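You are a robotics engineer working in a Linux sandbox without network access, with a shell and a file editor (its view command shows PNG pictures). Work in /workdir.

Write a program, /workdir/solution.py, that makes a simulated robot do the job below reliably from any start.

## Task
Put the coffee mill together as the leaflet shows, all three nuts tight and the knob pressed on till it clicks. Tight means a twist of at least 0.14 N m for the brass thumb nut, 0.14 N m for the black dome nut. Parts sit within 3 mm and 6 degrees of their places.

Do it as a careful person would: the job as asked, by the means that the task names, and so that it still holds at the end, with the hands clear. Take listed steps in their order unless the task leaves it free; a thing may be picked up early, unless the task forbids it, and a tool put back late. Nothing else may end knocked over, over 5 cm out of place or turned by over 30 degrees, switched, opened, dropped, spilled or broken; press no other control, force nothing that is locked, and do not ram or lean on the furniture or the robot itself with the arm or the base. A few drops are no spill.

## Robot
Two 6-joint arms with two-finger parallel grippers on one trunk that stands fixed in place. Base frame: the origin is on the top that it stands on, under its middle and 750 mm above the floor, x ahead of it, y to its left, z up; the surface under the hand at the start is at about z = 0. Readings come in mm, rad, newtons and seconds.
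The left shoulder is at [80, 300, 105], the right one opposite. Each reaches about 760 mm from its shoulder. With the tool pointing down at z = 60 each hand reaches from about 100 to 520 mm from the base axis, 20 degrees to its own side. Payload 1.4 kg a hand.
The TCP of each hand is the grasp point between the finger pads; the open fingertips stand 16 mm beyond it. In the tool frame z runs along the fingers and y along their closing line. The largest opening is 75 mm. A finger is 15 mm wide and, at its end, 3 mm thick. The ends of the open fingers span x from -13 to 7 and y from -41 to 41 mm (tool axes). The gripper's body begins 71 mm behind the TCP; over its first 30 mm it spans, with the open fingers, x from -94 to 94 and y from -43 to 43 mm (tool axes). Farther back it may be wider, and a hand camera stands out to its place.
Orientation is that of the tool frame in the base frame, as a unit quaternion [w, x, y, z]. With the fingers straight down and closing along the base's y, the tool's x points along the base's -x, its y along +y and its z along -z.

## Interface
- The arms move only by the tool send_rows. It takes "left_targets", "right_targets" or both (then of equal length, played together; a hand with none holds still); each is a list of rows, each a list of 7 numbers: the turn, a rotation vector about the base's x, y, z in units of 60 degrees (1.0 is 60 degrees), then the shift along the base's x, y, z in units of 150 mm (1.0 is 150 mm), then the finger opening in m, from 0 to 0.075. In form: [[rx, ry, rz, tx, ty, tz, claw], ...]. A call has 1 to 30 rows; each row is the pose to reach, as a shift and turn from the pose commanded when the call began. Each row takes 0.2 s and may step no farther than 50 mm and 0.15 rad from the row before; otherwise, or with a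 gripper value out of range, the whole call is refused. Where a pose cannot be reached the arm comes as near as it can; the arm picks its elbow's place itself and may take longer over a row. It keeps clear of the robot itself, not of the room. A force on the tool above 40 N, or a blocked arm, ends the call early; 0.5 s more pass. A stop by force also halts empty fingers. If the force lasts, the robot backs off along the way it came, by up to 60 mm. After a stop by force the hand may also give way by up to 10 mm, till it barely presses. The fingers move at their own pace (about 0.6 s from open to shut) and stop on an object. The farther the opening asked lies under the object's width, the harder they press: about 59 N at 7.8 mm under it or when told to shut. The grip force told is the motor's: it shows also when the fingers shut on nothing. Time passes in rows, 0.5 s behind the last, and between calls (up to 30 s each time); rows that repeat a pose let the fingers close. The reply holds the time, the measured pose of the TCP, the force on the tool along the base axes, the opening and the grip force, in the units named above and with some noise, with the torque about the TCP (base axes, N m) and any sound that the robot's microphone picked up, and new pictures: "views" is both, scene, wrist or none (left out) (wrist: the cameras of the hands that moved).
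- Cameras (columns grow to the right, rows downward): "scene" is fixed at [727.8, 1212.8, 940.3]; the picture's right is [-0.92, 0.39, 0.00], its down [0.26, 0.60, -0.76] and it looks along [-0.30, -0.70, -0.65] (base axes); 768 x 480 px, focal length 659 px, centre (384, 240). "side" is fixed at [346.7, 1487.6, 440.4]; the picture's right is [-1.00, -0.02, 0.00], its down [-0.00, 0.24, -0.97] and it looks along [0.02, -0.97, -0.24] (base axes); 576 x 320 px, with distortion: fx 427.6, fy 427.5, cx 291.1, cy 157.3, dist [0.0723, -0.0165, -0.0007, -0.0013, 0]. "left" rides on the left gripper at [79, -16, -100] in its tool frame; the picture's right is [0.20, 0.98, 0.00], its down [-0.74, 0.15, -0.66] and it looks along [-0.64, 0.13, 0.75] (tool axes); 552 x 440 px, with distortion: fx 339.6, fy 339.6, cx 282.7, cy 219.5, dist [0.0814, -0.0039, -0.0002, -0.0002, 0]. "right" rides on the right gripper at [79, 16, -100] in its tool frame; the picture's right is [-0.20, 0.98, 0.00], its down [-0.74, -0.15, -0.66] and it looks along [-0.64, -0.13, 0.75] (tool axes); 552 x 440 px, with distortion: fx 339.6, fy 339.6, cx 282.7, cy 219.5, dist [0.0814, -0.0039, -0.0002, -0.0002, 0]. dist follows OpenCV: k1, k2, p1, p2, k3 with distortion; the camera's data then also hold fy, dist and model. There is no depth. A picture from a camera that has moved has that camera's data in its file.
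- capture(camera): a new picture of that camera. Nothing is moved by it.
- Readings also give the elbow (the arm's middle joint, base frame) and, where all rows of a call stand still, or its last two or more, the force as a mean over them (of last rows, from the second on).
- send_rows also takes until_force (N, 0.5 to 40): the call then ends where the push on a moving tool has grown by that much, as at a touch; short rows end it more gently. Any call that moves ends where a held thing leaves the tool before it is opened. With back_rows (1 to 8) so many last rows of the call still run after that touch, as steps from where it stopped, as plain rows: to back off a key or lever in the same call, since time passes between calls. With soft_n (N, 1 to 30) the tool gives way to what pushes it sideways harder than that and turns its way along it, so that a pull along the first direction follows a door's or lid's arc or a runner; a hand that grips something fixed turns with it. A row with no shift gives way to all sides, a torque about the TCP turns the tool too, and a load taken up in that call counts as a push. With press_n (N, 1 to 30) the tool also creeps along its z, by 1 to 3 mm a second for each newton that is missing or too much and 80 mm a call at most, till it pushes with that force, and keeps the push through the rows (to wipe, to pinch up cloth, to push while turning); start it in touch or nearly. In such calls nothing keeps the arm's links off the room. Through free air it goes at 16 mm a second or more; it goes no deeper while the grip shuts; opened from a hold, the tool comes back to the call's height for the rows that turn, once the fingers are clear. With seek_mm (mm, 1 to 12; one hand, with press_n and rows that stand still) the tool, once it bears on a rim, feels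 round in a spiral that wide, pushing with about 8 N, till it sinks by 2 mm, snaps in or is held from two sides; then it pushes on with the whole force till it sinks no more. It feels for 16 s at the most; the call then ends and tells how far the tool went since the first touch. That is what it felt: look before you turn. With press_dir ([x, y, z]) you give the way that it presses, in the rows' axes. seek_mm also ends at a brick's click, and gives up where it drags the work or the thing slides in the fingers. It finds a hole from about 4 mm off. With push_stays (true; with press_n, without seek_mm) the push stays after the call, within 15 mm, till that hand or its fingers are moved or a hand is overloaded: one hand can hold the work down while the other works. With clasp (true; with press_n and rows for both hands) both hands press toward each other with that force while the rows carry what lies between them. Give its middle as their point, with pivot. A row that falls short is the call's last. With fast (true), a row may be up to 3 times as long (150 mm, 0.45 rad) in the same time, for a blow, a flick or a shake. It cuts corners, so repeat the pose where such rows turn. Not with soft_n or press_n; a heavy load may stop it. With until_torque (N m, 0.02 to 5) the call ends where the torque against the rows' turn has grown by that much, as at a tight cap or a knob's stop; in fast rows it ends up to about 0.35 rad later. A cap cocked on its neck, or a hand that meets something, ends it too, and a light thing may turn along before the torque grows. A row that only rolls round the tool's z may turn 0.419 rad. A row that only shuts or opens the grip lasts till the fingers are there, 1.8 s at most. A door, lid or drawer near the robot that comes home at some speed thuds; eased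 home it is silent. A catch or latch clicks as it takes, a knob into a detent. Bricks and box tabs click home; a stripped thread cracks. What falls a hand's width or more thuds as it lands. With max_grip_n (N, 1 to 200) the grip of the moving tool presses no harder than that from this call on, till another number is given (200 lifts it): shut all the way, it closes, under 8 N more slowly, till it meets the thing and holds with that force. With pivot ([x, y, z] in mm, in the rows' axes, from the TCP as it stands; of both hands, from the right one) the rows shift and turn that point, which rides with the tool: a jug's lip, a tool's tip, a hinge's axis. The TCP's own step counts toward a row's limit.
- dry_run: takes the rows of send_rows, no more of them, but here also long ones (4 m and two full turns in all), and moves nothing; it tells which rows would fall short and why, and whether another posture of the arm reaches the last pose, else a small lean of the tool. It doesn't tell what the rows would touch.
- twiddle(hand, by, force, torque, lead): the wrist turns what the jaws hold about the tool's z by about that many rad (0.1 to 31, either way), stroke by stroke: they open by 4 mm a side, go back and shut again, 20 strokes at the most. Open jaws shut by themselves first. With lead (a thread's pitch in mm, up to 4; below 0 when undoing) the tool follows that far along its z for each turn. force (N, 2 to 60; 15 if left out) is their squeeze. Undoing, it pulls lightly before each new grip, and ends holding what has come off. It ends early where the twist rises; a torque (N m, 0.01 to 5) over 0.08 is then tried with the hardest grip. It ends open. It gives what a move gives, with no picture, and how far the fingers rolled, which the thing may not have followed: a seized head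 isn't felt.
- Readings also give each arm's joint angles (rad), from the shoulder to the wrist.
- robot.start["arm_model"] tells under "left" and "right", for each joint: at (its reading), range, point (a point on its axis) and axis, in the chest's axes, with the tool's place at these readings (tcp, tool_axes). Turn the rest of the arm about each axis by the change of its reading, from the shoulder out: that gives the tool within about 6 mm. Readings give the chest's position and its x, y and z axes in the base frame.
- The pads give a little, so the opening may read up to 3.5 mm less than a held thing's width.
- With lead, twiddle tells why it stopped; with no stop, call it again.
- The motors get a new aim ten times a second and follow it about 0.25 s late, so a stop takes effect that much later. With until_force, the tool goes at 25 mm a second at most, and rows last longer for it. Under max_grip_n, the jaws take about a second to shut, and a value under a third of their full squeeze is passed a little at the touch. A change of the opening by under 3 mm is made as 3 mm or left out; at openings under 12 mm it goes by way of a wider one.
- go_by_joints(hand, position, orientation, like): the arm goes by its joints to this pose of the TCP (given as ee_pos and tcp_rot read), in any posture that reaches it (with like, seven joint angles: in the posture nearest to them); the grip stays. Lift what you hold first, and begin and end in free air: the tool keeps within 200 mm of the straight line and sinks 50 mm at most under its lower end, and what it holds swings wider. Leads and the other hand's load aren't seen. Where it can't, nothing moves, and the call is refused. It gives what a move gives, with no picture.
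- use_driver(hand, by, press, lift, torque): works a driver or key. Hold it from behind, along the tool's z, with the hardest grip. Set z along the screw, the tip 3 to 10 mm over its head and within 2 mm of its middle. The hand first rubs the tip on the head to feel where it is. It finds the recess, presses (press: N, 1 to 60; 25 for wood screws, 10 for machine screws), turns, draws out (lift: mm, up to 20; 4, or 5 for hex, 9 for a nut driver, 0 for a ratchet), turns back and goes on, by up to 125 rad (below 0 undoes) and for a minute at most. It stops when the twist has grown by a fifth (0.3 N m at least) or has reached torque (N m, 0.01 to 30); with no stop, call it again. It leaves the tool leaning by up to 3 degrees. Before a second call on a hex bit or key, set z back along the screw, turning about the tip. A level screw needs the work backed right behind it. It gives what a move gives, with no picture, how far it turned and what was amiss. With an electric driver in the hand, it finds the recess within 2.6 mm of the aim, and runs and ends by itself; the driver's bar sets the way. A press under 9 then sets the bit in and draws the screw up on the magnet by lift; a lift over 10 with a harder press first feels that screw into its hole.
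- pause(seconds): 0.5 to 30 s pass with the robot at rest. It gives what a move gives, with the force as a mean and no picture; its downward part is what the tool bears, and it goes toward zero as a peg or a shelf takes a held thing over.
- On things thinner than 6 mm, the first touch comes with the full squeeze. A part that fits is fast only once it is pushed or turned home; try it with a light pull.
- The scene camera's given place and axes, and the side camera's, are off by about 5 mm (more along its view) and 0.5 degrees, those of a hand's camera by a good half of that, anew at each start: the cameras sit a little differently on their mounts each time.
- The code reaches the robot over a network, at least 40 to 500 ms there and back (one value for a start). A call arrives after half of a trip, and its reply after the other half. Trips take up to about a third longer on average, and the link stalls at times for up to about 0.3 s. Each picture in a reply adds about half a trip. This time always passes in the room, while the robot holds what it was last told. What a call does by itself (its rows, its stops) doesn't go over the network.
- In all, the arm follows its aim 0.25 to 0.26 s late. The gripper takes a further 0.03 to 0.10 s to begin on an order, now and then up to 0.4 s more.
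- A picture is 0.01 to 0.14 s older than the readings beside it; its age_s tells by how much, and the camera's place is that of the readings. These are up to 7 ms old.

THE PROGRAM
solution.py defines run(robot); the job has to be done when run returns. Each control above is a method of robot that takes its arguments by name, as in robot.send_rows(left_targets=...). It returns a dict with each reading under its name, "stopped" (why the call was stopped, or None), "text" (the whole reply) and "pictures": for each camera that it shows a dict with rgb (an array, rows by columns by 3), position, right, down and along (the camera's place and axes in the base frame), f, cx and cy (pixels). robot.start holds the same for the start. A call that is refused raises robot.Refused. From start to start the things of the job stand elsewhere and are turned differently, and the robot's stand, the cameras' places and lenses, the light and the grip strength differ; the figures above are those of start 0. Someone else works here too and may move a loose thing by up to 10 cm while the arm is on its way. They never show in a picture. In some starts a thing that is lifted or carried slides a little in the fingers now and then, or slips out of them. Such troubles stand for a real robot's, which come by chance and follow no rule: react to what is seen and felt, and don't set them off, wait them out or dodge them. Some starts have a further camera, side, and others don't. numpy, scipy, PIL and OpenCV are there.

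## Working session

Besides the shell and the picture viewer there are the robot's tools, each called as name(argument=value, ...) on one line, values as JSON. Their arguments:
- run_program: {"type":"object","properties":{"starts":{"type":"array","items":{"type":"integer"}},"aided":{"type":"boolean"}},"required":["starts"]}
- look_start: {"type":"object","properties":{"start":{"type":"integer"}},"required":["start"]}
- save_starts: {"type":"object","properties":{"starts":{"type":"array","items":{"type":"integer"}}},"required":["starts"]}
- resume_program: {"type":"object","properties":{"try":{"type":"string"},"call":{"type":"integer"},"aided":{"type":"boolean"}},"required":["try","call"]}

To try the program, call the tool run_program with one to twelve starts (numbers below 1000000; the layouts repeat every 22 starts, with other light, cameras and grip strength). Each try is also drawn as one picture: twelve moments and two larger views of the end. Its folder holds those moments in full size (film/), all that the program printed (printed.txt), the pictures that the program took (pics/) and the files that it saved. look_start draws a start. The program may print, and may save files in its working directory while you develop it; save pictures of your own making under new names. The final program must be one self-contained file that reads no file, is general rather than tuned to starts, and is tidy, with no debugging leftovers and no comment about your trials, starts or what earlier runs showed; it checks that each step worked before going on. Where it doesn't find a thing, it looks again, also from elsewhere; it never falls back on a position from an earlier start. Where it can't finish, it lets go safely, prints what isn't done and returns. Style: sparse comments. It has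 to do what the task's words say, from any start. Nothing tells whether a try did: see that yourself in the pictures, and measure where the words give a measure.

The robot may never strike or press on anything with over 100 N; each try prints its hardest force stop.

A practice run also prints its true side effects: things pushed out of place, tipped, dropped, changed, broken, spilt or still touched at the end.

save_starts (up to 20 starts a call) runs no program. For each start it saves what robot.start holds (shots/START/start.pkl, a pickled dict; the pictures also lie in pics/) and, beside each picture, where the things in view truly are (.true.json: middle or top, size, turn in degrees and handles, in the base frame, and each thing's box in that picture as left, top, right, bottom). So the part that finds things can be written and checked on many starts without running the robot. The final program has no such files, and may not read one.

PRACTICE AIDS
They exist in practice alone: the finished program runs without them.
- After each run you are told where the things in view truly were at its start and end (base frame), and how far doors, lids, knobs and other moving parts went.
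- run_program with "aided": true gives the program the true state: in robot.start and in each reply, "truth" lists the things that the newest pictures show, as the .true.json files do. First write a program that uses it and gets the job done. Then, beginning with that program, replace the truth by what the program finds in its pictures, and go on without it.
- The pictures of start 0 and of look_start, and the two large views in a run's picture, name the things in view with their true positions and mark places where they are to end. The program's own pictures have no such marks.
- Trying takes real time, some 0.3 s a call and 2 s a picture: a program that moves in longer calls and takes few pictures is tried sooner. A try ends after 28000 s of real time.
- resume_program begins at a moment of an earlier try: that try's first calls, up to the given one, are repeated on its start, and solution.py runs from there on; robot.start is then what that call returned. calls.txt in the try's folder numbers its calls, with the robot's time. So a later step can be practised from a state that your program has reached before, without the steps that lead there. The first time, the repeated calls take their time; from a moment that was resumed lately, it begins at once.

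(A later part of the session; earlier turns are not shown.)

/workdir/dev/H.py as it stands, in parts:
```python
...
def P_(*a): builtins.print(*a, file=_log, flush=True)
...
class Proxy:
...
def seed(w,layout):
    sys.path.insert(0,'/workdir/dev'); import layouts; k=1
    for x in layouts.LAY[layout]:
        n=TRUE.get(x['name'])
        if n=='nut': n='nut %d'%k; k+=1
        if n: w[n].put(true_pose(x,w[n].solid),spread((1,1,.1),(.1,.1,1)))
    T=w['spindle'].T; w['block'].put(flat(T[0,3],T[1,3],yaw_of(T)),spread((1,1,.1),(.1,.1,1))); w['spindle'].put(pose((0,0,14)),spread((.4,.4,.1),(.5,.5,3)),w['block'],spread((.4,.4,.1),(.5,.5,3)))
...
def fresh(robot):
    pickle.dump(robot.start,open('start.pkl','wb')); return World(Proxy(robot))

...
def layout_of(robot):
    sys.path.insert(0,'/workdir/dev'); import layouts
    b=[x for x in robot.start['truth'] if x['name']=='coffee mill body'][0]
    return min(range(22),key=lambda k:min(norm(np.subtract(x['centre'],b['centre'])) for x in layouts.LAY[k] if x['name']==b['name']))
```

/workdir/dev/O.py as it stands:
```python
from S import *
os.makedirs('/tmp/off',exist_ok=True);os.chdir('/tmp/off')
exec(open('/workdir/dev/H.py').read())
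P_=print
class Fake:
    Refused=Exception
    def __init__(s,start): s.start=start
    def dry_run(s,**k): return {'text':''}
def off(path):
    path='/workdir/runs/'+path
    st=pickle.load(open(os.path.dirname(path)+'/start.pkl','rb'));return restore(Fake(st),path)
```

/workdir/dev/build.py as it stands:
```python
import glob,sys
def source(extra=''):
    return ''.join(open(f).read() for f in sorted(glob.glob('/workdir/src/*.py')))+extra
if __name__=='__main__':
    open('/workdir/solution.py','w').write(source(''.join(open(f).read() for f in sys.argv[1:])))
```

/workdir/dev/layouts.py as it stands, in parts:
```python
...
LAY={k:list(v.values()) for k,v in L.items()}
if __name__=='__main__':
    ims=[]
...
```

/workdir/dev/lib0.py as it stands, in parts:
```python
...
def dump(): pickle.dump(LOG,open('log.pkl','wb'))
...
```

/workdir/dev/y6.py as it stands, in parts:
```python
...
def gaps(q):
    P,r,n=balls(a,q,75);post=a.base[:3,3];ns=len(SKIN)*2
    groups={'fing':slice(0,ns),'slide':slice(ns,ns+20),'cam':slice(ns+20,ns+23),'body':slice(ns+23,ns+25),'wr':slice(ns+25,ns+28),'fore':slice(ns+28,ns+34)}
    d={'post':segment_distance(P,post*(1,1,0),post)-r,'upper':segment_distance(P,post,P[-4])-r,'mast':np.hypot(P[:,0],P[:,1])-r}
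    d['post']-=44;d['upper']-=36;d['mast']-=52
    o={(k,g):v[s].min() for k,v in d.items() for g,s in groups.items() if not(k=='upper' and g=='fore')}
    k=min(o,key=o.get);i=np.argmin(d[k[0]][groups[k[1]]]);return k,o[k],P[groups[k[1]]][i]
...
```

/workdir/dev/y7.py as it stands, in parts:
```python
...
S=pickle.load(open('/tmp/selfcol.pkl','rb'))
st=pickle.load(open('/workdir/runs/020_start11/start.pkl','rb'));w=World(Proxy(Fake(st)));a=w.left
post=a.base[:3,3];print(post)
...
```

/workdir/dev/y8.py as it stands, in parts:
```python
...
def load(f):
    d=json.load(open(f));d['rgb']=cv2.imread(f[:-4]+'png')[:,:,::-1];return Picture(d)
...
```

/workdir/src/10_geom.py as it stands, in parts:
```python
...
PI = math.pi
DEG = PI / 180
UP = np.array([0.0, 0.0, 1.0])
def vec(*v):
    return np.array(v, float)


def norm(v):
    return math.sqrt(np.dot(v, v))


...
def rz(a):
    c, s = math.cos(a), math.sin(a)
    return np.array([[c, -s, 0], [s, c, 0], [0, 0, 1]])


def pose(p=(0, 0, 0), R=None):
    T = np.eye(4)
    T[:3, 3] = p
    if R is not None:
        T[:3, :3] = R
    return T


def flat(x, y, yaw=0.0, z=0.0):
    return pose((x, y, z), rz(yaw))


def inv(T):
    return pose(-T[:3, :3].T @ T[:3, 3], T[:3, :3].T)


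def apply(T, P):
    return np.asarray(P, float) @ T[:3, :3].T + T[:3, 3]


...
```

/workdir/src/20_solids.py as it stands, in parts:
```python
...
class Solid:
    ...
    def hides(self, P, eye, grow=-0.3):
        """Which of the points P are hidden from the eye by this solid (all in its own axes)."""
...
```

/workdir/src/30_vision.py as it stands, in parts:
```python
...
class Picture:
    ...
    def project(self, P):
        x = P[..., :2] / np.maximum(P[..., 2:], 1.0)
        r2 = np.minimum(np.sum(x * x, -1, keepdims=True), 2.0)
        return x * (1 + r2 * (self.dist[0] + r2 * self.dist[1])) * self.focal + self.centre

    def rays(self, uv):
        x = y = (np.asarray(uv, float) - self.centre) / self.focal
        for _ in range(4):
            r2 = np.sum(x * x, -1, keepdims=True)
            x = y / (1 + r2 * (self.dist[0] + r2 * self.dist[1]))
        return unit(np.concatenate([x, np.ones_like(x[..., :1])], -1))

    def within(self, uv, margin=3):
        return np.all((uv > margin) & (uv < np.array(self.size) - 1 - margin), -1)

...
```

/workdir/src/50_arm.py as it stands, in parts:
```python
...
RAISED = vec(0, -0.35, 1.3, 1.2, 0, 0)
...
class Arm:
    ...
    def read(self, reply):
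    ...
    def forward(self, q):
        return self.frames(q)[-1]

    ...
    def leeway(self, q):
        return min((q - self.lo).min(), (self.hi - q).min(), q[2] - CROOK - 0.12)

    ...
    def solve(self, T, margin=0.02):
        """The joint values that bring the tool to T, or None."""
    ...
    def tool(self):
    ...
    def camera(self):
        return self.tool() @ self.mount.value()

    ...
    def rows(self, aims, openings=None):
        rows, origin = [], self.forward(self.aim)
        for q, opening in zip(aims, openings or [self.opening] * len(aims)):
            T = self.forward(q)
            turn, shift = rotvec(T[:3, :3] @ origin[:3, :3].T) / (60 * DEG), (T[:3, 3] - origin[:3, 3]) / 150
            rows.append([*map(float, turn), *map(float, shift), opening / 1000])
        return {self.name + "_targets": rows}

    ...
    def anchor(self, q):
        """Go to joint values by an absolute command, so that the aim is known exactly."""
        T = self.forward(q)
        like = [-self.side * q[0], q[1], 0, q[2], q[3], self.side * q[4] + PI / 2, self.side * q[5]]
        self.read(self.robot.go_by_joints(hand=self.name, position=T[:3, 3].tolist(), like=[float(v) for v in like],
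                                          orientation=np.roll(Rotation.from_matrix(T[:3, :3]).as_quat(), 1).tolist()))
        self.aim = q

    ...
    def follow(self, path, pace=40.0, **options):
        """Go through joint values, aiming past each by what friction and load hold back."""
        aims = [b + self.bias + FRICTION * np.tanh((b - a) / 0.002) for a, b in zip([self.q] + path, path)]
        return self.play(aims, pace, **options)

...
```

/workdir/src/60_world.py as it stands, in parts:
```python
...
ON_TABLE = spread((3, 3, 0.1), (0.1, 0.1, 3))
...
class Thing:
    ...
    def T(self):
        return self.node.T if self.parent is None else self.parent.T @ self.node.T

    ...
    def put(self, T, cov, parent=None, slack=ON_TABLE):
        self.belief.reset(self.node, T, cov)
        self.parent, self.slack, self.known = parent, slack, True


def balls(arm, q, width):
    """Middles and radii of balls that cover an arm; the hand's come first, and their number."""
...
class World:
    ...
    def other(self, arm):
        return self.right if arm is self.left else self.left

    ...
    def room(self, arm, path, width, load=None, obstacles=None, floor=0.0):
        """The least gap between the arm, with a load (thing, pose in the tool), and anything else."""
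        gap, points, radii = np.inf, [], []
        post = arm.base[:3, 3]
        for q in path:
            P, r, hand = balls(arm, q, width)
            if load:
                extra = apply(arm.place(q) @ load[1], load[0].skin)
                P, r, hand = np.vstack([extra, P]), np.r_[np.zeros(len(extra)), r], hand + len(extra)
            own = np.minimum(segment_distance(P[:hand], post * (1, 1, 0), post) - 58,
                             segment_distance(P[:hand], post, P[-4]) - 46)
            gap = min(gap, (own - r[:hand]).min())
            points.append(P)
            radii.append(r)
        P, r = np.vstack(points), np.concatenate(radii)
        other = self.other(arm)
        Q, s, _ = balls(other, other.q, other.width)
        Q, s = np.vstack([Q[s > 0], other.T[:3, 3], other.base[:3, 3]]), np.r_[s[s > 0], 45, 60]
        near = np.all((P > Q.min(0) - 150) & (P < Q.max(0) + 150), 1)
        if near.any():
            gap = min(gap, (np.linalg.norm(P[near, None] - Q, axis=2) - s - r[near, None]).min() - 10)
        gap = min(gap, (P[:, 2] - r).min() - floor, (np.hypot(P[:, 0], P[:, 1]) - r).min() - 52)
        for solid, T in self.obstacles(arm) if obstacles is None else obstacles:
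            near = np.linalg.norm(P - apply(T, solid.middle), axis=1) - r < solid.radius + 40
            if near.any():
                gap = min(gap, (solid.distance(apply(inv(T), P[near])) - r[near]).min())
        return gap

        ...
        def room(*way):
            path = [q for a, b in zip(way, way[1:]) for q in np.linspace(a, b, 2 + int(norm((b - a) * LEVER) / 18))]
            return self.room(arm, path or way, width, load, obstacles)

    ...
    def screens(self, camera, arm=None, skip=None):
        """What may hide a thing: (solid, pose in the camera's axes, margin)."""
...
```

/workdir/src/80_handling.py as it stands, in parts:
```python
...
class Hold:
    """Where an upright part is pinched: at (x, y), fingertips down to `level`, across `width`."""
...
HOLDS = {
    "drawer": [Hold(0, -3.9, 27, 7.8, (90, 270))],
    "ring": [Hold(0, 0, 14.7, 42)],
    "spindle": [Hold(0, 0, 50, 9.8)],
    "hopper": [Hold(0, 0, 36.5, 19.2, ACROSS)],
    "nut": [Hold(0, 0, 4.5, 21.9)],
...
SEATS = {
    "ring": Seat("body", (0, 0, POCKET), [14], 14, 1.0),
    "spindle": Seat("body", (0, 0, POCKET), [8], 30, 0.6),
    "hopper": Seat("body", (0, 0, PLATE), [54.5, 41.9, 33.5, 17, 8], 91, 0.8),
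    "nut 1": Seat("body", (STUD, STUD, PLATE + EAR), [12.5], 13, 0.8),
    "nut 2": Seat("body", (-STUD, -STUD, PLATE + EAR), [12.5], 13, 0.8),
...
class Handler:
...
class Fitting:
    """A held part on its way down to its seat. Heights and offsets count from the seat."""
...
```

resume_program(try="013_start11", call=166, aided=true)

```text
start 11: the program ran to its end; ended at 647 s after 190 calls; force stops 0; side effects: none; picture: runs/021_start11/film.png
truly, at the start (base frame, mm): coffee mill body middle [225.0, 406.0, 47.0], turned 158.0 degrees; grounds drawer middle [280.0, 586.0, 21.0], turned 89.0 degrees; ring burr middle [304.0, 54.0, 11.0], turned 105.0 degrees; burr spindle middle [263.0, 193.0, 63.0], turned -121.0 degrees; copper hopper middle [68.0, 748.0, 23.0], turned 117.0 degrees; hopper lid middle [162.0, 23.0, 7.0], turned 65.0 degrees; grind wheel middle [80.0, 472.0, 5.0], turned -178.0 degrees; steel crank middle [370.0, 376.0, 12.0], turned -106.0 degrees; brass thumb nut middle [260.0, 717.0, 8.0], turned 145.0 degrees; brass thumb nut middle [405.0, 570.0, 8.0], turned 129.0 degrees; black dome nut middle [411.0, 129.0, 10.0], turned -140.0 degrees; crank knob middle [334.0, 792.0, 13.0], turned -171.0 degrees; ring shelf middle [341.0, -270.0, 6.0], turned -90.0 degrees; leaflet middle [561.0, 344.0, 133.0], turned -92.0 degrees; wooden pillar middle [228.0, -280.0, 60.0], turned -90.0 degrees; wooden pillar middle [228.0, -330.0, 60.0], turned -90.0 degrees
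truly, at the end (base frame, mm): coffee mill body middle [225.0, 406.0, 47.0], turned 158.0 degrees; grounds drawer middle [280.0, 586.0, 21.0], turned 89.0 degrees; burr spindle middle [225.0, 407.0, 111.0], turned -133.0 degrees; copper hopper middle [226.0, 407.0, 99.0], turned -23.0 degrees; hopper lid middle [226.0, 407.0, 129.0], turned 172.0 degrees; grind wheel middle [226.0, 407.0, 141.0], turned -16.0 degrees; steel crank middle [194.0, 436.0, 153.0], turned 136.0 degrees; brass thumb nut middle [260.0, 717.0, 8.0], turned 145.0 degrees; brass thumb nut middle [405.0, 570.0, 8.0], turned 129.0 degrees; black dome nut middle [225.0, 407.0, 170.0], turned 16.0 degrees; crank knob middle [334.0, 792.0, 13.0], turned -171.0 degrees; spindle block middle [262.0, 193.0, 7.0], turned -121.0 degrees; wooden pillar middle [228.0, -280.0, 60.0], turned -90.0 degrees; wooden pillar middle [228.0, -330.0, 60.0], turned -90.0 degrees; wooden pillar middle [228.0, -380.0, 60.0], turned -90.0 degrees; leaflet middle [561.0, 344.0, 133.0], turned -92.0 degrees
```

```bash
cd /workdir; grep -v "see#\|== CK stroke" runs/021_start11/log.txt | cut -c1-150 | sed -n '12,110p'
```

```text
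   sink [ 0.2 -1.5 19.7  0.3 -0.2  0. ] [1.  0.6 0.2]
   home [-0.6 -0.9  0.3  0.1  0.3 -0.1] [-0.2  1.   4. ]
lowered lid True
 look [-0.3 -0.8  0.3 -0.2  0.2  0.3]
   truth lid [226.0, 408.0, 129.0] 175.0 0 [122.0, 137.0] est-true [-0.1 -1.3  0.2] yaw 175.5 tilt 0.5
   truth lid [226.0, 408.0, 129.0] 175.0 0 [122.0, 136.0] est-true [-0.2 -1.5 -0. ] yaw 175.3 tilt 0.4
 final [-0.1 -0.6  0.1 -0.1  0.2  0. ]
== CK put_lid call 206 real 82
plan wheel [ 1.4  -0.4   2.56  0.77  0.08  0.45] [ 0.56 -0.34  1.99  1.26 -0.    0.14]
width 37.8 57.8
   truth wheel [79.0, 472.0, 49.0] -178.0 0 [44.0, 54.0] est-true [-0.1  0.1  0.2] yaw -177.6 tilt 0.4
   gate 31 [-0.   0.2 33.5  0.   0.2 -0.2]
   sink [-0.3 -0.4 26.4  0.1  0.3  0.1] [2.9 1.5 2.9]
   gate 18.4 [-0.1  0.5 20.9  0.1  0.1 -0.2]
   sink [-0.2 -0.1 13.4  0.3  0.1 -0.1] [1.  1.  0.2]
   gate 10 [-0.2 -0.1 13.4  0.3  0.1 -0.1]
   sink [-0.2 -0.1  5.1  0.1  0.1 -0.1] [0.7 0.9 0. ]
   home [-0.2 -0.5  0.3 -0.3  0.1 -0.1] [ 0.3 -0.3  4. ]
lowered wheel True
 look [ 0.5 -0.4  0.5 -0.4  0.2 -0.2]
   truth wheel [225.0, 408.0, 141.0] 114.0 1 [136.0, 147.0] est-true [ 1.  -1.2  0.4] yaw 115.1 tilt 0.5
   truth wheel [226.0, 407.0, 141.0] 114.0 0 [136.0, 146.0] est-true [ 0.  -0.4 -0. ] yaw 115.3 tilt 0.4
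 final [ 0.3 -0.3  0.1  0.5  0.  -0. ]
== CK put_wheel call 238 real 144
plan crank [0.31 0.22 2.02 0.63 0.18 0.59] [ 0.52 -0.42  2.01  1.24  0.09  0.33]
width 22.3 58.0
   truth crank [369.0, 376.0, 55.0] -106.0 0 [42.0, 67.0] est-true [ 0.7  0.  -0.3] yaw -105.3 tilt 0.2
   gate 21 [ 0.  -0.1 22.6 -0.2  0.3 -0. ]
   sink [-0.  -0.4 16.   0.   0.1  0.1] [1.2 0.  1.3]
   gate 8.4 [ 0.3  0.1 11.1 -0.2  0.1 -0.4]
   sink [-1.4  0.1  8.6  0.7  0.7  0.1] [0.8 0.2 3.4]
   look [-1.4 -0.   8.6  0.7  0.7  0. ]
   told [-1.5  0.   8.5  0.7  0.7  0. ]
    peck 8.4 [0. 0.] [-1.2  1.   8.5  0.7  0.6 -0.1] [-0.1  0.1  3.5]
    peck 8.4 [0. 0.] [-0.7  0.3  8.4  0.6  0.9 -0.1] [0.1 0.5 2.8]
    peck 8.4 [ 0.25 -0.25] [ 0.1 -0.2  8.6  0.7  0.8 -0.1] [1.2 0.7 4.7]
    peck 8.4 [0.5  0.75] [ 0.7 -0.   2.9 -0.  -0.2  0. ] [ 0.8  0.2 -1.6]
   home [-0.7  0.8  1.   0.6  0.5  0. ] [0.5 0.7 6.2]
lowered crank True
 look [-0.7  0.7  1.   0.6  0.5 -0. ]
   truth crank [212.0, 369.0, 159.0] -111.0 0 [147.0, 171.0] est-true [ 0.6 -1.  -0.6] yaw -109.8 tilt 0.8
   truth crank [211.0, 367.0, 153.0] -110.0 12 [131.0, 176.0] est-true [1.  1.6 2.4] yaw -111.1 tilt 4.3
 final [-1.7  0.7  0.8 -0.4  4.2 -1.2]
== CK put_crank call 270 real 221
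plan dome [-0.43  0.35  1.85  0.59 -0.02  0.08] [ 0.54 -0.42  1.98  1.25  0.02  0.15]
width 20.2 58.2
   truth dome [409.0, 130.0, 53.0] -140.0 1 [42.0, 63.0] est-true [ 1.2 -0.4 -0.4] yaw -140.0 tilt 0.7
   gate 13.6 [ 0.3 -0.3 16.5 -0.1 -0.2 -0.2]
   sink [ 0.1 -0.3 10.   0.1  0.1  0.3] [-0.9  0.6  0.9]
   home [-0.9  1.   6.7  1.8  1.  -0.2] [-0.3 -0.8  7.5]
lowered dome False
 look [-1.2  1.1  6.6  1.9  1.  -0.2]
   truth dome [225.0, 407.0, 171.0] -78.0 0 [161.0, 181.0] est-true [ 1.2  0.3 -0.8] yaw -80.1 tilt 2.3
== CK dome_on call 297 real 265
lean 0 0.0 0.0
lean 5 0.0 0.0
lean 10 285.0 187.5
lean 15 292.49999999999994 180.0
lean 20 292.49999999999994 172.49999999999997
lean 25 292.49999999999994 172.49999999999997
stroke 0 h 6.3 [ 0.05 -0.05  0.  ] [-0.7 -1.  -0.8] lag [ 0. 10. -5.  6. -1. -4.] 19.8 26.4
    [('dome', 176.0, 160.0, 1), ('crank', 154.0, 131.0, 11), ('spindle', -117.0, 54.0, 1)]
stroke 1 h 6.0 [ 0.07 -0.01  0.04] [ 0.2 -1.  -0.3] lag [-2.  2.  2.  0.  4. -4.] 20.9 28.1
    [('dome', 68.0, 160.0, 0), ('crank', 56.0, 132.0, 11), ('spindle', 145.0, 54.0, 0)]
stroke 2 h 5.7 [0.04 0.1  0.07] [-0.9 -2.4  0.5] lag [  4.   4.   1.   5.   1. -10.] 20.2 27.5
    [('dome', -40.0, 160.0, 0), ('crank', -31.0, 132.0, 11), ('spindle', 59.0, 54.0, 0)]
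stroke 3 h 5.4 [ 0.06 -0.01  0.03] [-0.2 -0.9  0.7] lag [-1. 10. -4.  6.  3. -4.] 20.9 26.4
    [('dome', -149.0, 160.0, 1), ('crank', -128.0, 131.0, 12), ('spindle', -38.0, 54.0, 1)]
stroke 4 h 5.1 [ 0.05 -0.01  0.02] [-0.5 -0.5 -0.6] lag [-3. -0.  3. -1.  3.  1.] 20.9 28.1
    [('dome', 102.0, 160.0, 1), ('crank', 134.0, 131.0, 12), ('spindle', -136.0, 54.0, 1)]
stroke 5 h 4.8 [-0.01  0.01  0.06] [-1.4 -0.4  1.2] lag [  6.   5.  -1.   8.  -2. -11.] 20.2 27.7
    [('dome', -5.0, 160.0, 1), ('crank', 39.0, 131.0, 11), ('spindle', 129.0, 54.0, 1)]
stroke 6 h 4.5 [0.03 0.02 0.02] [-0.1 -1.1  0.4] lag [ 0.  4. -0.  2.  1. -1.] 20.9 27.6
    [('dome', -114.0, 160.0, 0), ('crank', -58.0, 132.0, 11), ('spindle', 31.0, 54.0, 0)]
stroke 7 h 4.2 [ 0.05 -0.06  0.03] [-0.7 -1.3  0.5] lag [ 5.  2.  1.  5. -4. -8.] 20.2 27.5
    [('dome', 138.0, 160.0, 0), ('crank', -156.0, 133.0, 10), ('spindle', -67.0, 54.0, 0)]
stroke 8 h 3.9 [ 0.03 -0.07  0.08] [-2.1 -1.2  0. ] lag [ 5.  5.  0.  2. -1. -8.] 20.9 27.2
    [('dome', 31.0, 160.0, 1), ('crank', 117.0, 132.0, 11), ('spindle', -155.0, 54.0, 1)]
stroke 9 h 3.6 [0.03 0.03 0.14] [ 0.3 -2.3  0. ] lag [-1.  3. -2.  6. -1. -4.] 20.9 28.7
    [('dome', -77.0, 160.0, 0), ('crank', 17.0, 132.0, 11), ('spindle', 106.0, 54.0, 0)]
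stroke 10 h 3.3 [ 0.1  -0.09 -0.01] [-1.8 -2.   0.2] lag [ 0.  4. -2.  3.  3. -1.] 20.2 26.8
    [('dome', 175.0, 160.0, 0), ('crank', -94.0, 132.0, 11), ('spindle', -2.0, 54.0, 0)]
stroke 11 h 3.0 [0.03 0.03 0.02] [ 0.3 -2.3  0.8] lag [-1.  4. -1.  2.  4. -1.] 20.9 28.1
    [('dome', 67.0, 160.0, 1), ('crank', 173.0, 132.0, 11), ('spindle', -99.0, 54.0, 1)]
stroke 12 h 2.7 [ 0.05  0.   -0.01] [-0.7 -1.6  0.4] lag [-1.  2.  1.  3.  1. -6.] 20.2 26.7
    [('dome', -41.0, 160.0, 0), ('crank', 65.0, 131.0, 12), ('spindle', 155.0, 54.0, 0)]
stroke 13 h 2.4 [ 0.06 -0.01  0.  ] [-1.1 -2.   0.4] lag [-2.  4. -0.  4.  2. -1.] 20.9 27.0
    [('dome', -150.0, 160.0, 0), ('crank', -31.0, 136.0, 8), ('spindle', 56.0, 54.0, 0)]
stroke 14 h 2.1 [ 0.08 -0.04  0.01] [ 0.2 -2.3 -0.3] lag [ 3. -0.  4. -3. -2. -4.] 20.9 28.4
    [('dome', 104.0, 160.0, 0), ('crank', -138.0, 131.0, 11), ('spindle', -48.0, 54.0, 0)]
stroke 15 h 1.8 [ 0.04 -0.04  0.05] [-0.9 -2.   0. ] lag [  4.   2.   5.  -0.   1. -10.] 20.2 26.8
    [('dome', -3.0, 160.0, 1), ('crank', 113.0, 132.0, 11), ('spindle', -157.0, 54.0, 1)]
stroke 16 h 1.5 [0.04 0.01 0.06] [-0.7 -4.3 -0.3] lag [-0.  3. -2.  4. -2. -3.] 20.9 27.7
    [('dome', -106.0, 160.0, 0), ('crank', 8.0, 139.0, 10), ('spindle', 99.0, 54.0, 0)]
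stroke 17 h 1.2 [ 0.05 -0.03  0.04] [ 0.3 -0.9 -0.1] lag [ 2.  6. -2.  4.  0. -5.] 20.9 26.0
    [('dome', 144.0, 160.0, 0), ('crank', -97.0, 132.0, 11), ('spindle', -7.0, 54.0, 0)]
stroke 18 h 0.9 [0.02 0.03 0.03] [-0.2 -0.9 -0.2] lag [-0.  6. -3.  4.  3. -5.] 23.0 25.9
    [('dome', 39.0, 160.0, 1), ('crank', 155.0, 131.0, 11), ('spindle', -113.0, 54.0, 1)]
stroke 19 h 0.6 [ 0.04 -0.02  0.03] [ 0.1 -1.6  0.2] lag [-2.  8. -1.  5.  3. -2.] 21.2 26.5
```

```bash
cd /workdir
cat > dev/z1.py <<'E'
from O import *
st=pickle.load(open('/workdir/runs/020_start11/start.pkl','rb'));w=World(Proxy(Fake(st)));a=w.left;b=w.right;H=Handler(w)
B=w['body'];b.q=RAISED
def build(r,az,psi,upto):
    for t in w.things.values(): t.known=False
    B.put(flat(60+r*math.cos(az),300+r*math.sin(az),az+psi),ON_TABLE)
    for n in upto: w[n].put(pose(SEATS[n].place),ON_TABLE,w[SEATS[n].parent])
def sweep(name,leans,heights=(0,7,22)):
    F=Fitting(w,a,w[name],SEATS[name],pose(SEATS[name].place));o=[]
    for l in leans:
        hi,lo=F.sweep(HOLDS[name.split()[0]][0].tool(0,l*DEG),heights,33);o.append((round((hi-lo)/DEG),l))
    return max(o)
if __name__=='__main__':
  for r in (200,230,260,290,320,350):
    row=[]
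    for psi in range(0,180,30):
        build(r,0,psi*DEG,['spindle','hopper']);row.append((sweep('nut 1',(0,10,20)),sweep('nut 2',(0,10,20))))
    build(r,0,0,['spindle','hopper','lid']);print(r,row,'dome',sweep('dome',(10,15,20,25,30,35)),flush=True)
E
cd dev; python z1.py; python - <<'E'
import sys;sys.path.insert(0,'/workdir/dev')
from layouts import *
ours=('coffee','grounds','burr','copper','hopper','grind','steel','brass','black','crank','ring burr')
names=set()
for k in range(22):
    A=[t for t in LAY[k] if t['name'].startswith(ours)];O=[t for t in LAY[k] if not t['name'].startswith(ours) and t['name'] not in('spindle block','leaflet')]
    names|={(t['name'],tuple(t['size'])) for t in O}
    d=min([(round(np.hypot(*np.subtract(p['centre'],o['centre'])[:2])),p['name'],o['name']) for p in A for o in O if o['size'][2]>30],default=None)
    b=[t for t in A if 'body' in t['name']][0];x,y=b['centre'][0]-60,b['centre'][1]-300
    print(k,d,'body r %.0f az %.0f psi %.0f'%(np.hypot(x,y),np.degrees(np.arctan2(y,x)),(b['yaw']-np.degrees(np.arctan2(y,x))+180)%360-180),[ (t['centre'][:2],t['yaw']) for t in LAY[k] if t['name']=='leaflet'])
print(names)
E
```

```text
200 [((195, 10), (112, 10)), ((172, 10), (142, 10)), ((142, 10), (172, 10)), ((112, 10), (195, 10)), ((68, 20), (218, 10)), ((60, 20), (218, 10))] dome (105, 35)
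230 [((195, 10), (150, 20)), ((165, 10), (142, 10)), ((142, 10), (165, 10)), ((150, 20), (195, 10)), ((82, 20), (218, 10)), ((90, 20), (218, 10))] dome (120, 35)
260 [((188, 10), (158, 20)), ((165, 10), (135, 10)), ((135, 10), (165, 10)), ((158, 20), (188, 10)), ((195, 20), (218, 10)), ((195, 20), (218, 10))] dome (135, 35)
290 [((188, 10), (165, 20)), ((165, 10), (135, 10)), ((135, 10), (165, 10)), ((165, 20), (188, 10)), ((195, 20), (210, 10)), ((195, 20), (210, 10))] dome (135, 35)
320 [((188, 10), (165, 20)), ((165, 10), (135, 10)), ((135, 10), (165, 10)), ((165, 20), (188, 10)), ((202, 20), (202, 10)), ((202, 20), (202, 10))] dome (135, 35)
350 [((172, 10), (165, 20)), ((165, 10), (135, 10)), ((135, 10), (165, 10)), ((165, 20), (172, 10)), ((202, 20), (158, 10)), ((202, 20), (158, 10))] dome (135, 35)
0 None body r 406 az -15 psi -27 [([609.0, 32.0], -130.0)]
1 (292, 'hopper lid', 'wooden pillar') body r 226 az 36 psi -39 []
2 None body r 335 az -12 psi -30 [([598.0, 88.0], -128.0)]
3 None body r 231 az 16 psi -27 [([458.0, -35.0], -136.0)]
4 (361, 'hopper lid', 'wooden pillar') body r 171 az 17 psi -96 [([549.0, 258.0], -95.0)]
5 None body r 364 az -24 psi -119 [([550.0, -15.0], -134.0)]
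6 (325, 'grind wheel', 'wooden pillar') body r 177 az 67 psi 96 [([527.0, 165.0], -89.0)]
7 (287, 'hopper lid', 'wooden pillar') body r 239 az 10 psi 65 [([523.0, 281.0], -94.0)]
8 None body r 173 az 26 psi 123 [([530.0, -30.0], -131.0)]
9 None body r 360 az -50 psi 107 [([554.0, -21.0], -131.0)]
10 None body r 378 az -30 psi -100 [([558.0, -34.0], -132.0)]
11 (310, 'hopper lid', 'wooden pillar') body r 196 az 33 psi 125 [([561.0, 344.0], -92.0)]
12 (248, 'grind wheel', 'wooden pillar') body r 231 az 37 psi -156 [([534.0, 280.0], -81.0)]
13 None body r 328 az -24 psi 162 [([530.0, 9.0], -138.0)]
14 (295, 'grind wheel', 'wooden pillar') body r 285 az 35 psi 49 [([530.0, 362.0], -97.0)]
15 None body r 307 az -68 psi 27 [([530.0, 94.0], -95.0)]
16 None body r 353 az -24 psi 27 [([499.0, -77.0], -132.0)]
17 (364, 'steel crank', 'wooden pillar') body r 171 az 17 psi 73 [([535.0, 379.0], -91.0)]
18 (306, 'grind wheel', 'wooden pillar') body r 233 az 72 psi 127 []
19 None body r 304 az -10 psi -139 [([513.0, 63.0], -140.0)]
20 (272, 'grind wheel', 'wooden pillar') body r 271 az 20 psi -105 [([539.0, 467.0], -84.0)]
21 None body r 346 az -15 psi 139 [([509.0, -3.0], -133.0)]
{('wooden pillar', (18.0, 18.0, 100.0)), ('ring shelf', (133.0, 119.0, 12.0))}
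```

```bash
cd /workdir && python - <<'E'
def sub(f,a,b,n=1):
    s=open(f).read();assert a in s,(f,a);open(f,'w').write(s.replace(a,b,n))
sub('src/60_world.py','''        Q, s = np.vstack([Q[s > 0], other.T[:3, 3], other.base[:3, 3]]), np.r_[s[s > 0], 45, 60]
''','''        some = (s > 0) | (np.arange(len(s)) % 5 == 0)
        Q, s = np.vstack([Q[some], other.base[:3, 3]]), np.r_[np.maximum(s[some], 5), 60]
''')
E
cat > dev/z2.py <<'E'
from z1 import *
w['spindle'].known=False
def two(r,az):
    build(r,az,0,['spindle','hopper','lid']);C=B.T@pose((0,0,146));to=math.atan2(-300-C[1,3],60-C[0,3]);out=[]
    for d in (-50,-25,0,25,50):
        for lean in (45,60,75):
            G=Hold(62,0,-2,14).tool(PI,lean*DEG);q=b.solve(pose(C[:3,3],rz(to+d*DEG))@G,.08)
            if q is None: continue
            b.q=RAISED;a.q=RAISED+vec(1,0,0,0,0,0)
            if w.room(b,[q],14)<5: continue
            b.q=q;b.width=14;out.append((sweep('dome',(15,25,35),(0,7)),d,lean))
    return max(out,default=None)
for r in (250,300,350,400):
    print(r,[(az,two(r,az*DEG)) for az in (-70,-50,-30,-10,10,25,40)],flush=True)
E
cd dev; time python z2.py
```

```text
250 [(-70, ((128, 25), 50, 75)), (-50, ((150, 25), 50, 75)), (-30, ((150, 25), 50, 75)), (-10, ((150, 25), 50, 75)), (10, ((112, 25), 25, 75)), (25, ((98, 25), 25, 75)), (40, ((68, 25), 0, 75))]
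300 [(-70, ((112, 35), 50, 75)), (-50, ((150, 35), 50, 75)), (-30, ((150, 35), 50, 75)), (-10, ((150, 35), 50, 75)), (10, ((112, 35), 25, 75)), (25, ((75, 35), 0, 75)), (40, None)]
350 [(-70, ((105, 35), 50, 60)), (-50, ((150, 35), 50, 75)), (-30, ((150, 35), 50, 75)), (-10, ((150, 35), 50, 75)), (10, ((105, 35), 25, 75)), (25, None), (40, None)]
400 [(-70, ((120, 25), 25, 75)), (-50, ((135, 35), 50, 75)), (-30, ((135, 35), 50, 75)), (-10, ((135, 35), 50, 75)), (10, ((75, 35), 0, 75)), (25, None), (40, None)]
real	0m36.106s
user	0m38.251s
sys	0m0.168s
```

```bash
cd /workdir && cat > dev/x7.py <<'E'
import re
def run(robot):
    w=fresh(robot);a=w.left;b=w.right
    a.anchor(RAISED);b.anchor(RAISED)
    for t in w.things.values(): t.known=False
    for r,az,d,lean,ll in ((300,-50,50,75,35),(300,-50,0,60,25),(300,-30,0,60,25),(300,-30,25,75,35),(300,-10,0,60,25),(300,-10,25,75,35),(250,10,25,75,25),(250,10,0,75,35),(250,25,25,75,25),(350,-20,25,60,35)):
        C=vec(60+r*math.cos(az*DEG),300+r*math.sin(az*DEG),146);to=math.atan2(-300-C[1],60-C[0])
        qb=b.solve(pose(C,rz(to+d*DEG))@Hold(62,0,-2,14).tool(PI,lean*DEG),.03)
        if qb is None: P_('no',r,az);continue
        G=HOLDS['dome'][0].tool(0,ll*DEG);res=[]
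        for s in (1,-1):
            sw=[a.solve(pose(C+UP*10,rz((az+s*5*k)*DEG))@G,.03) for k in range(19)];sw=[q for q in sw if q is not None]
            if not sw: continue
            R=list(np.linspace(b.aim,qb,6)[1:])+[qb]*(5+len(sw)-1);L=[a.aim]*5+list(np.linspace(a.aim,sw[0],6)[1:])+sw[1:]
            a.opening=33;b.opening=14;t=robot.dry_run(**a.rows(L),**b.rows(R))['text'];m=re.search(r'\(row (\d+): ([^;]*);',t)
            b.q=qb;b.width=14;gaps=[round(w.room(a,[q],33,None,[])) for q in sw]
            res.append((s*5*(len(sw)-1),m and (t[:5],s*5*(int(m.group(1))-10),m.group(2)[-22:]),gaps[::2]))
        P_(r,az,d,lean,ll,res)
E
python dev/build.py dev/H.py dev/X.py dev/x7.py
```

```text
(no output)
```

run_program(starts=[11])

```text
start 11: the program ran to its end; ended at 9 s after 22 calls; force stops 0; side effects: none; picture: runs/022_start11/film.png
truly, at the start (base frame, mm): coffee mill body middle [225.0, 406.0, 47.0], turned 158.0 degrees; grounds drawer middle [280.0, 586.0, 21.0], turned 89.0 degrees; ring burr middle [304.0, 54.0, 11.0], turned 105.0 degrees; burr spindle middle [263.0, 193.0, 63.0], turned -121.0 degrees; copper hopper middle [68.0, 748.0, 23.0], turned 117.0 degrees; hopper lid middle [162.0, 23.0, 7.0], turned 65.0 degrees; grind wheel middle [80.0, 472.0, 5.0], turned -178.0 degrees; steel crank middle [370.0, 376.0, 12.0], turned -106.0 degrees; brass thumb nut middle [260.0, 717.0, 8.0], turned 145.0 degrees; brass thumb nut middle [405.0, 570.0, 8.0], turned 129.0 degrees; black dome nut middle [411.0, 129.0, 10.0], turned -140.0 degrees; crank knob middle [334.0, 792.0, 13.0], turned -171.0 degrees; ring shelf middle [341.0, -270.0, 6.0], turned -90.0 degrees; leaflet middle [561.0, 344.0, 133.0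], turned -92.0 degrees; wooden pillar middle [228.0, -280.0, 60.0], turned -90.0 degrees; wooden pillar middle [228.0, -330.0, 60.0], turned -90.0 degrees
truly, at the end (base frame, mm): coffee mill body middle [225.0, 406.0, 47.0], turned 158.0 degrees; grounds drawer middle [280.0, 586.0, 21.0], turned 89.0 degrees; ring burr middle [304.0, 54.0, 11.0], turned 105.0 degrees; burr spindle middle [263.0, 193.0, 63.0], turned -121.0 degrees; copper hopper middle [68.0, 748.0, 23.0], turned 117.0 degrees; hopper lid middle [162.0, 23.0, 7.0], turned 65.0 degrees; grind wheel middle [80.0, 472.0, 5.0], turned -178.0 degrees; steel crank middle [370.0, 376.0, 12.0], turned -106.0 degrees; brass thumb nut middle [260.0, 717.0, 8.0], turned 145.0 degrees; brass thumb nut middle [405.0, 570.0, 8.0], turned 129.0 degrees; black dome nut middle [411.0, 129.0, 10.0], turned -140.0 degrees; crank knob middle [334.0, 792.0, 13.0], turned -171.0 degrees; wooden pillar middle [228.0, -280.0, 60.0], turned -90.0 degrees; wooden pillar middle [228.0, -330.0, 60.0], turned -90.0 degrees; wooden pillar middle [228.0, -380.0, 60.0], turned -90.0 degrees; wooden pillar middle [176.0, -280.0, 60.0], turned -90.0 degrees
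```

```bash
cd /workdir && cat runs/022_start11/log.txt
```

```text
300 -50 50 75 35 [(75, None, [34, 31, 28, 26, 25, 24, 24, 23]), (-75, None, [34, 37, 39, 36, 33, 30, 28, 26])]
300 -50 0 60 25 [(80, None, [14, 18, 22, 17, 13, 10, 8, -9, -24]), (-80, None, [14, 12, 11, 12, 13, 16, 20, 23, 18])]
300 -30 0 60 25 [(80, None, [22, 16, 12, 9, 3, -13, -29, -38, -36]), (-80, None, [22, 19, 15, 12, 11, 11, 13, 15, 19])]
300 -30 25 75 35 [(75, None, [24, 24, 24, 23, 22, 20, 16, 12]), (-75, None, [24, 25, 26, 29, 31, 34, 37, 39])]
300 -10 0 60 25 [(80, None, [13, 10, 6, -11, -25, -39, -36, -38, -39]), (-80, None, [13, 17, 22, 18, 14, 12, 11, 11, 13])]
300 -10 25 75 35 [(75, None, [24, 23, 22, 21, 17, 16, -7, -31]), (-75, None, [24, 24, 24, 25, 27, 29, 32, 35])]
250 10 25 75 25 [(75, None, [23, 22, 22, 23, 4, -17, -37, -41]), (-75, None, [23, 24, 24, 24, 24, 26, 28, 30])]
250 10 0 75 35 [(75, None, [17, 16, -2, -26, -43, -42, -43, -35]), (-75, None, [17, 21, 22, 23, 24, 24, 24, 25])]
250 25 25 75 25 [(75, None, [22, 22, 22, 0, -21, -39, -40, -41]), (-75, None, [22, 22, 24, 24, 24, 24, 25, 27])]
350 -20 25 60 35 [(75, None, [23, 22, 16, 9, 4, -1, -12, -24]), (-75, None, [23, 23, 24, 25, 27, 30, 33, 36])]
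```

```bash
cd /workdir && cat > dev/z3.py <<'E'
from z1 import *
for t in w.things.values(): t.known=False
pic=Picture(st['pictures']['left']);M=a.mount.T
uu,vv=np.meshgrid(np.arange(0,552,4),np.arange(0,440,4));P=pic.rays(np.stack([uu,vv],-1).reshape(-1,2))*400
a.width=75;mask=np.zeros(len(P),bool)
for s,T,g in w.screens(a.camera().T,a)[:3]: bk=inv(T);mask|=s.hides(apply(bk,P),bk[:3,3],3)
mask=mask.reshape(uu.shape);print(mask.mean())
X,Y=np.meshgrid(np.arange(-800,800,20),np.arange(-800,800,20));C=np.c_[X.ravel()+60,Y.ravel()+300,0*X.ravel()];r=np.hypot(X,Y).ravel()
def cover(q):
    T=a.forward(q)@M;c=apply(inv(T),C);uv=pic.project(c);ok=pic.within(uv,15)&(c[:,2]>50);i=np.clip(uv//4,0,(137,109)).astype(int);ok&=~mask[i[:,1],i[:,0]]
    d=np.linalg.norm(c,axis=1);return ok*(d<560)*(T[2,3]/d>.55),T
rng=np.random.default_rng(0)
for name,wt in (('near',(r>70)*(r<280)/r.clip(1)*200),('mid',(r>200)*(r<520)/r.clip(1)*350),('far',(r>480)*(r<800)/r.clip(1)*600)):
  for sgn in (1,-1,0):
    best=(-1,None)
    for k in range(2500):
        q=rng.uniform(a.lo,a.hi) if k<700 or best[1] is None else best[1]+rng.normal(size=6)*.12
        q[0]=0;q[5]=abs(q[5])*sgn
        if a.leeway(q)<.12: continue
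        B_,rr,n=balls(a,q,75)
        if (B_[:n,2]-rr[:n]).min()<200 or (np.hypot(B_[:,0]-60,B_[:,1]-300)+rr).max()>430: continue
        c,T=cover(q);s=c@wt
        if s>best[0] and w.room(a,[q],75,None,[])>15: best=(s,q,T,c)
    s,q,T,c=best;az=np.degrees(np.arctan2(Y,X)).ravel()
    print(name,round(s),q,'cam',T[:3,3].round(),'look',T[:3,2],'r',np.percentile(r[c>0],(2,98)).round(),'az',np.percentile(az[c>0],(5,95)).round(),flush=True)
print(a.lo,a.hi)
E
cd dev; time python z3.py
```

```text
0.37812911725955206
near 231 [ 0.   -0.72  2.02  1.39 -0.32  1.94] cam [222. 176. 358.] look [ 0.07  0.29 -0.95] r [ 89. 509.] az [-79.  37.]Traceback (most recent call last):
  File "/workdir/dev/z3.py", line 25, in <module>
    print(name,round(s),q,'cam',T[:3,3].round(),'look',T[:3,2],'r',np.percentile(r[c>0],(2,98)).round(),'az',np.percentile(az[c>0],(5,95)).round(),flush=True)
                                                                   ~~~~~~~~~~~~~^^^^^^^^^^^^^^^
    return _quantile_unchecked(
        a, q, axis, out, overwrite_input, method, keepdims, weights)
    return _ureduce(a,
                    func=_quantile_ureduce_func,
    ...<5 lines>...
                    overwrite_input=overwrite_input,
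                    method=method)
    r = func(a, **kwargs)
    result = _quantile(arr,
                       quantiles=q,
    ...<2 lines>...
                       out=out,
                       weights=wgt)
    slices_having_nans = np.isnan(arr[-1, ...])
                                  ~~~^^^^^^^^^
IndexError: index -1 is out of bounds for axis 0 with size 0

real	0m2.976s
user	0m3.355s
sys	0m0.080s
```

```bash
cd /workdir/dev && sed -i 's/best=(-1,None)/best=(0,None)/; s/range(2500)/range(5000)/; s/k<700/k<2500/; s/^    s,q,T,c=best;/    if best[1] is None: continue\n    s,q,T,c=best;/' z3.py && python z3.py
```

```text
0.37812911725955206
near 215 [ 0.   -1.06  2.15  1.41 -0.34  1.9 ] cam [141. 173. 354.] look [ 0.27  0.28 -0.92] r [ 89. 487.] az [-76.  35.]
near 149 [ 0.   -0.48  2.    1.4   0.49 -1.9 ] cam [242. 438. 343.] look [ 0.13 -0.22 -0.97] r [118. 527.] az [-14.  75.]
mid 401 [ 0.   -0.6   1.92  1.4  -0.71  1.92] cam [227. 173. 416.] look [ 0.07 -0.06 -1.  ] r [141. 555.] az [-96.  -8.]
mid 358 [ 0.   -0.59  2.09  1.41  0.91 -1.94] cam [207. 426. 389.] look [ 0.12  0.2  -0.97] r [172. 581.] az [19. 99.]
mid 251 [ 0.   -0.39  1.76  1.4  -0.02  0.  ] cam [144. 283. 282.] look [ 0.88  0.12 -0.46] r [270. 504.] az [-29.  35.]
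far 298 [ 0.   -0.1   1.94  0.5  -0.9   1.69] cam [342. 173. 366.] look [ 0.54 -0.21 -0.82] r [369. 717.] az [-51.  -8.]
far 282 [ 0.    0.15  1.64  1.21  1.02 -1.85] cam [392. 421. 369.] look [ 0.09  0.3  -0.95] r [295. 740.] az [18. 73.]
far 292 [ 0.    0.21  1.09  1.4  -0.08  0.  ] cam [303. 279. 307.] look [ 0.9   0.07 -0.42] r [460. 701.] az [-24.  23.]
[-3.02 -1.54  0.03 -1.54 -1.54 -2.06] [2.58 2.06 3.05 1.54 1.54 2.06]
```

```bash
cd /workdir && cat > dev/x8.py <<'E'
NEAR=vec(0,-.8,2.1,1.38,-.34,1.9);MID=vec(0,-.6,1.92,1.38,-.71,1.9);FAR=vec(0,.15,1.64,1.21,-1,1.85)
def run(robot):
    w=fresh(robot);seed(w,layout_of(robot));out=[]
    if not w['easel'].known: P_('no easel')
    for a in w.arms:
        a.anchor(a.q);a.follow([a.q+vec(0,-.25,-.15,0,0,0)*.6,RAISED+a.q*(1,0,0,0,0,0)])
    for a,views in ((w.left,[(NEAR,-55),(NEAR,10),(NEAR,75),(NEAR,135),(FAR,135),(FAR,100),(FAR,65),(FAR,30),(FAR,-5),(MID,10)]),(w.right,[(NEAR,55),(NEAR,-5),(MID,-15)])):
        for P,az in views:
            q=P*(1,1,1,1,a.side,a.side)+vec(az*DEG,0,0,0,0,0)
            if w.room(a,list(np.linspace(a.q,q,20)),75)<10: P_('skip',a.name,az,w.room(a,list(np.linspace(a.q,q,20)),75));continue
            a.follow([q]);d=w.robot.capture(camera=a.name)['pictures'][a.name];out.append((a.name,a.q,a.width,d,w.robot.truth))
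        if a is w.left: a.follow([RAISED+vec(.5,0,0,0,0,0)])
    a.follow([RAISED+vec(-.5,0,0,0,0,0)]);d=w.robot.capture(camera='scene')['pictures']['scene'];out.append(('scene',(w.left.q,w.right.q),0,d,w.robot.truth))
    pickle.dump(out,open('survey.pkl','wb'))
E
python dev/build.py dev/H.py dev/X.py dev/x8.py
```

```text
(no output)
```

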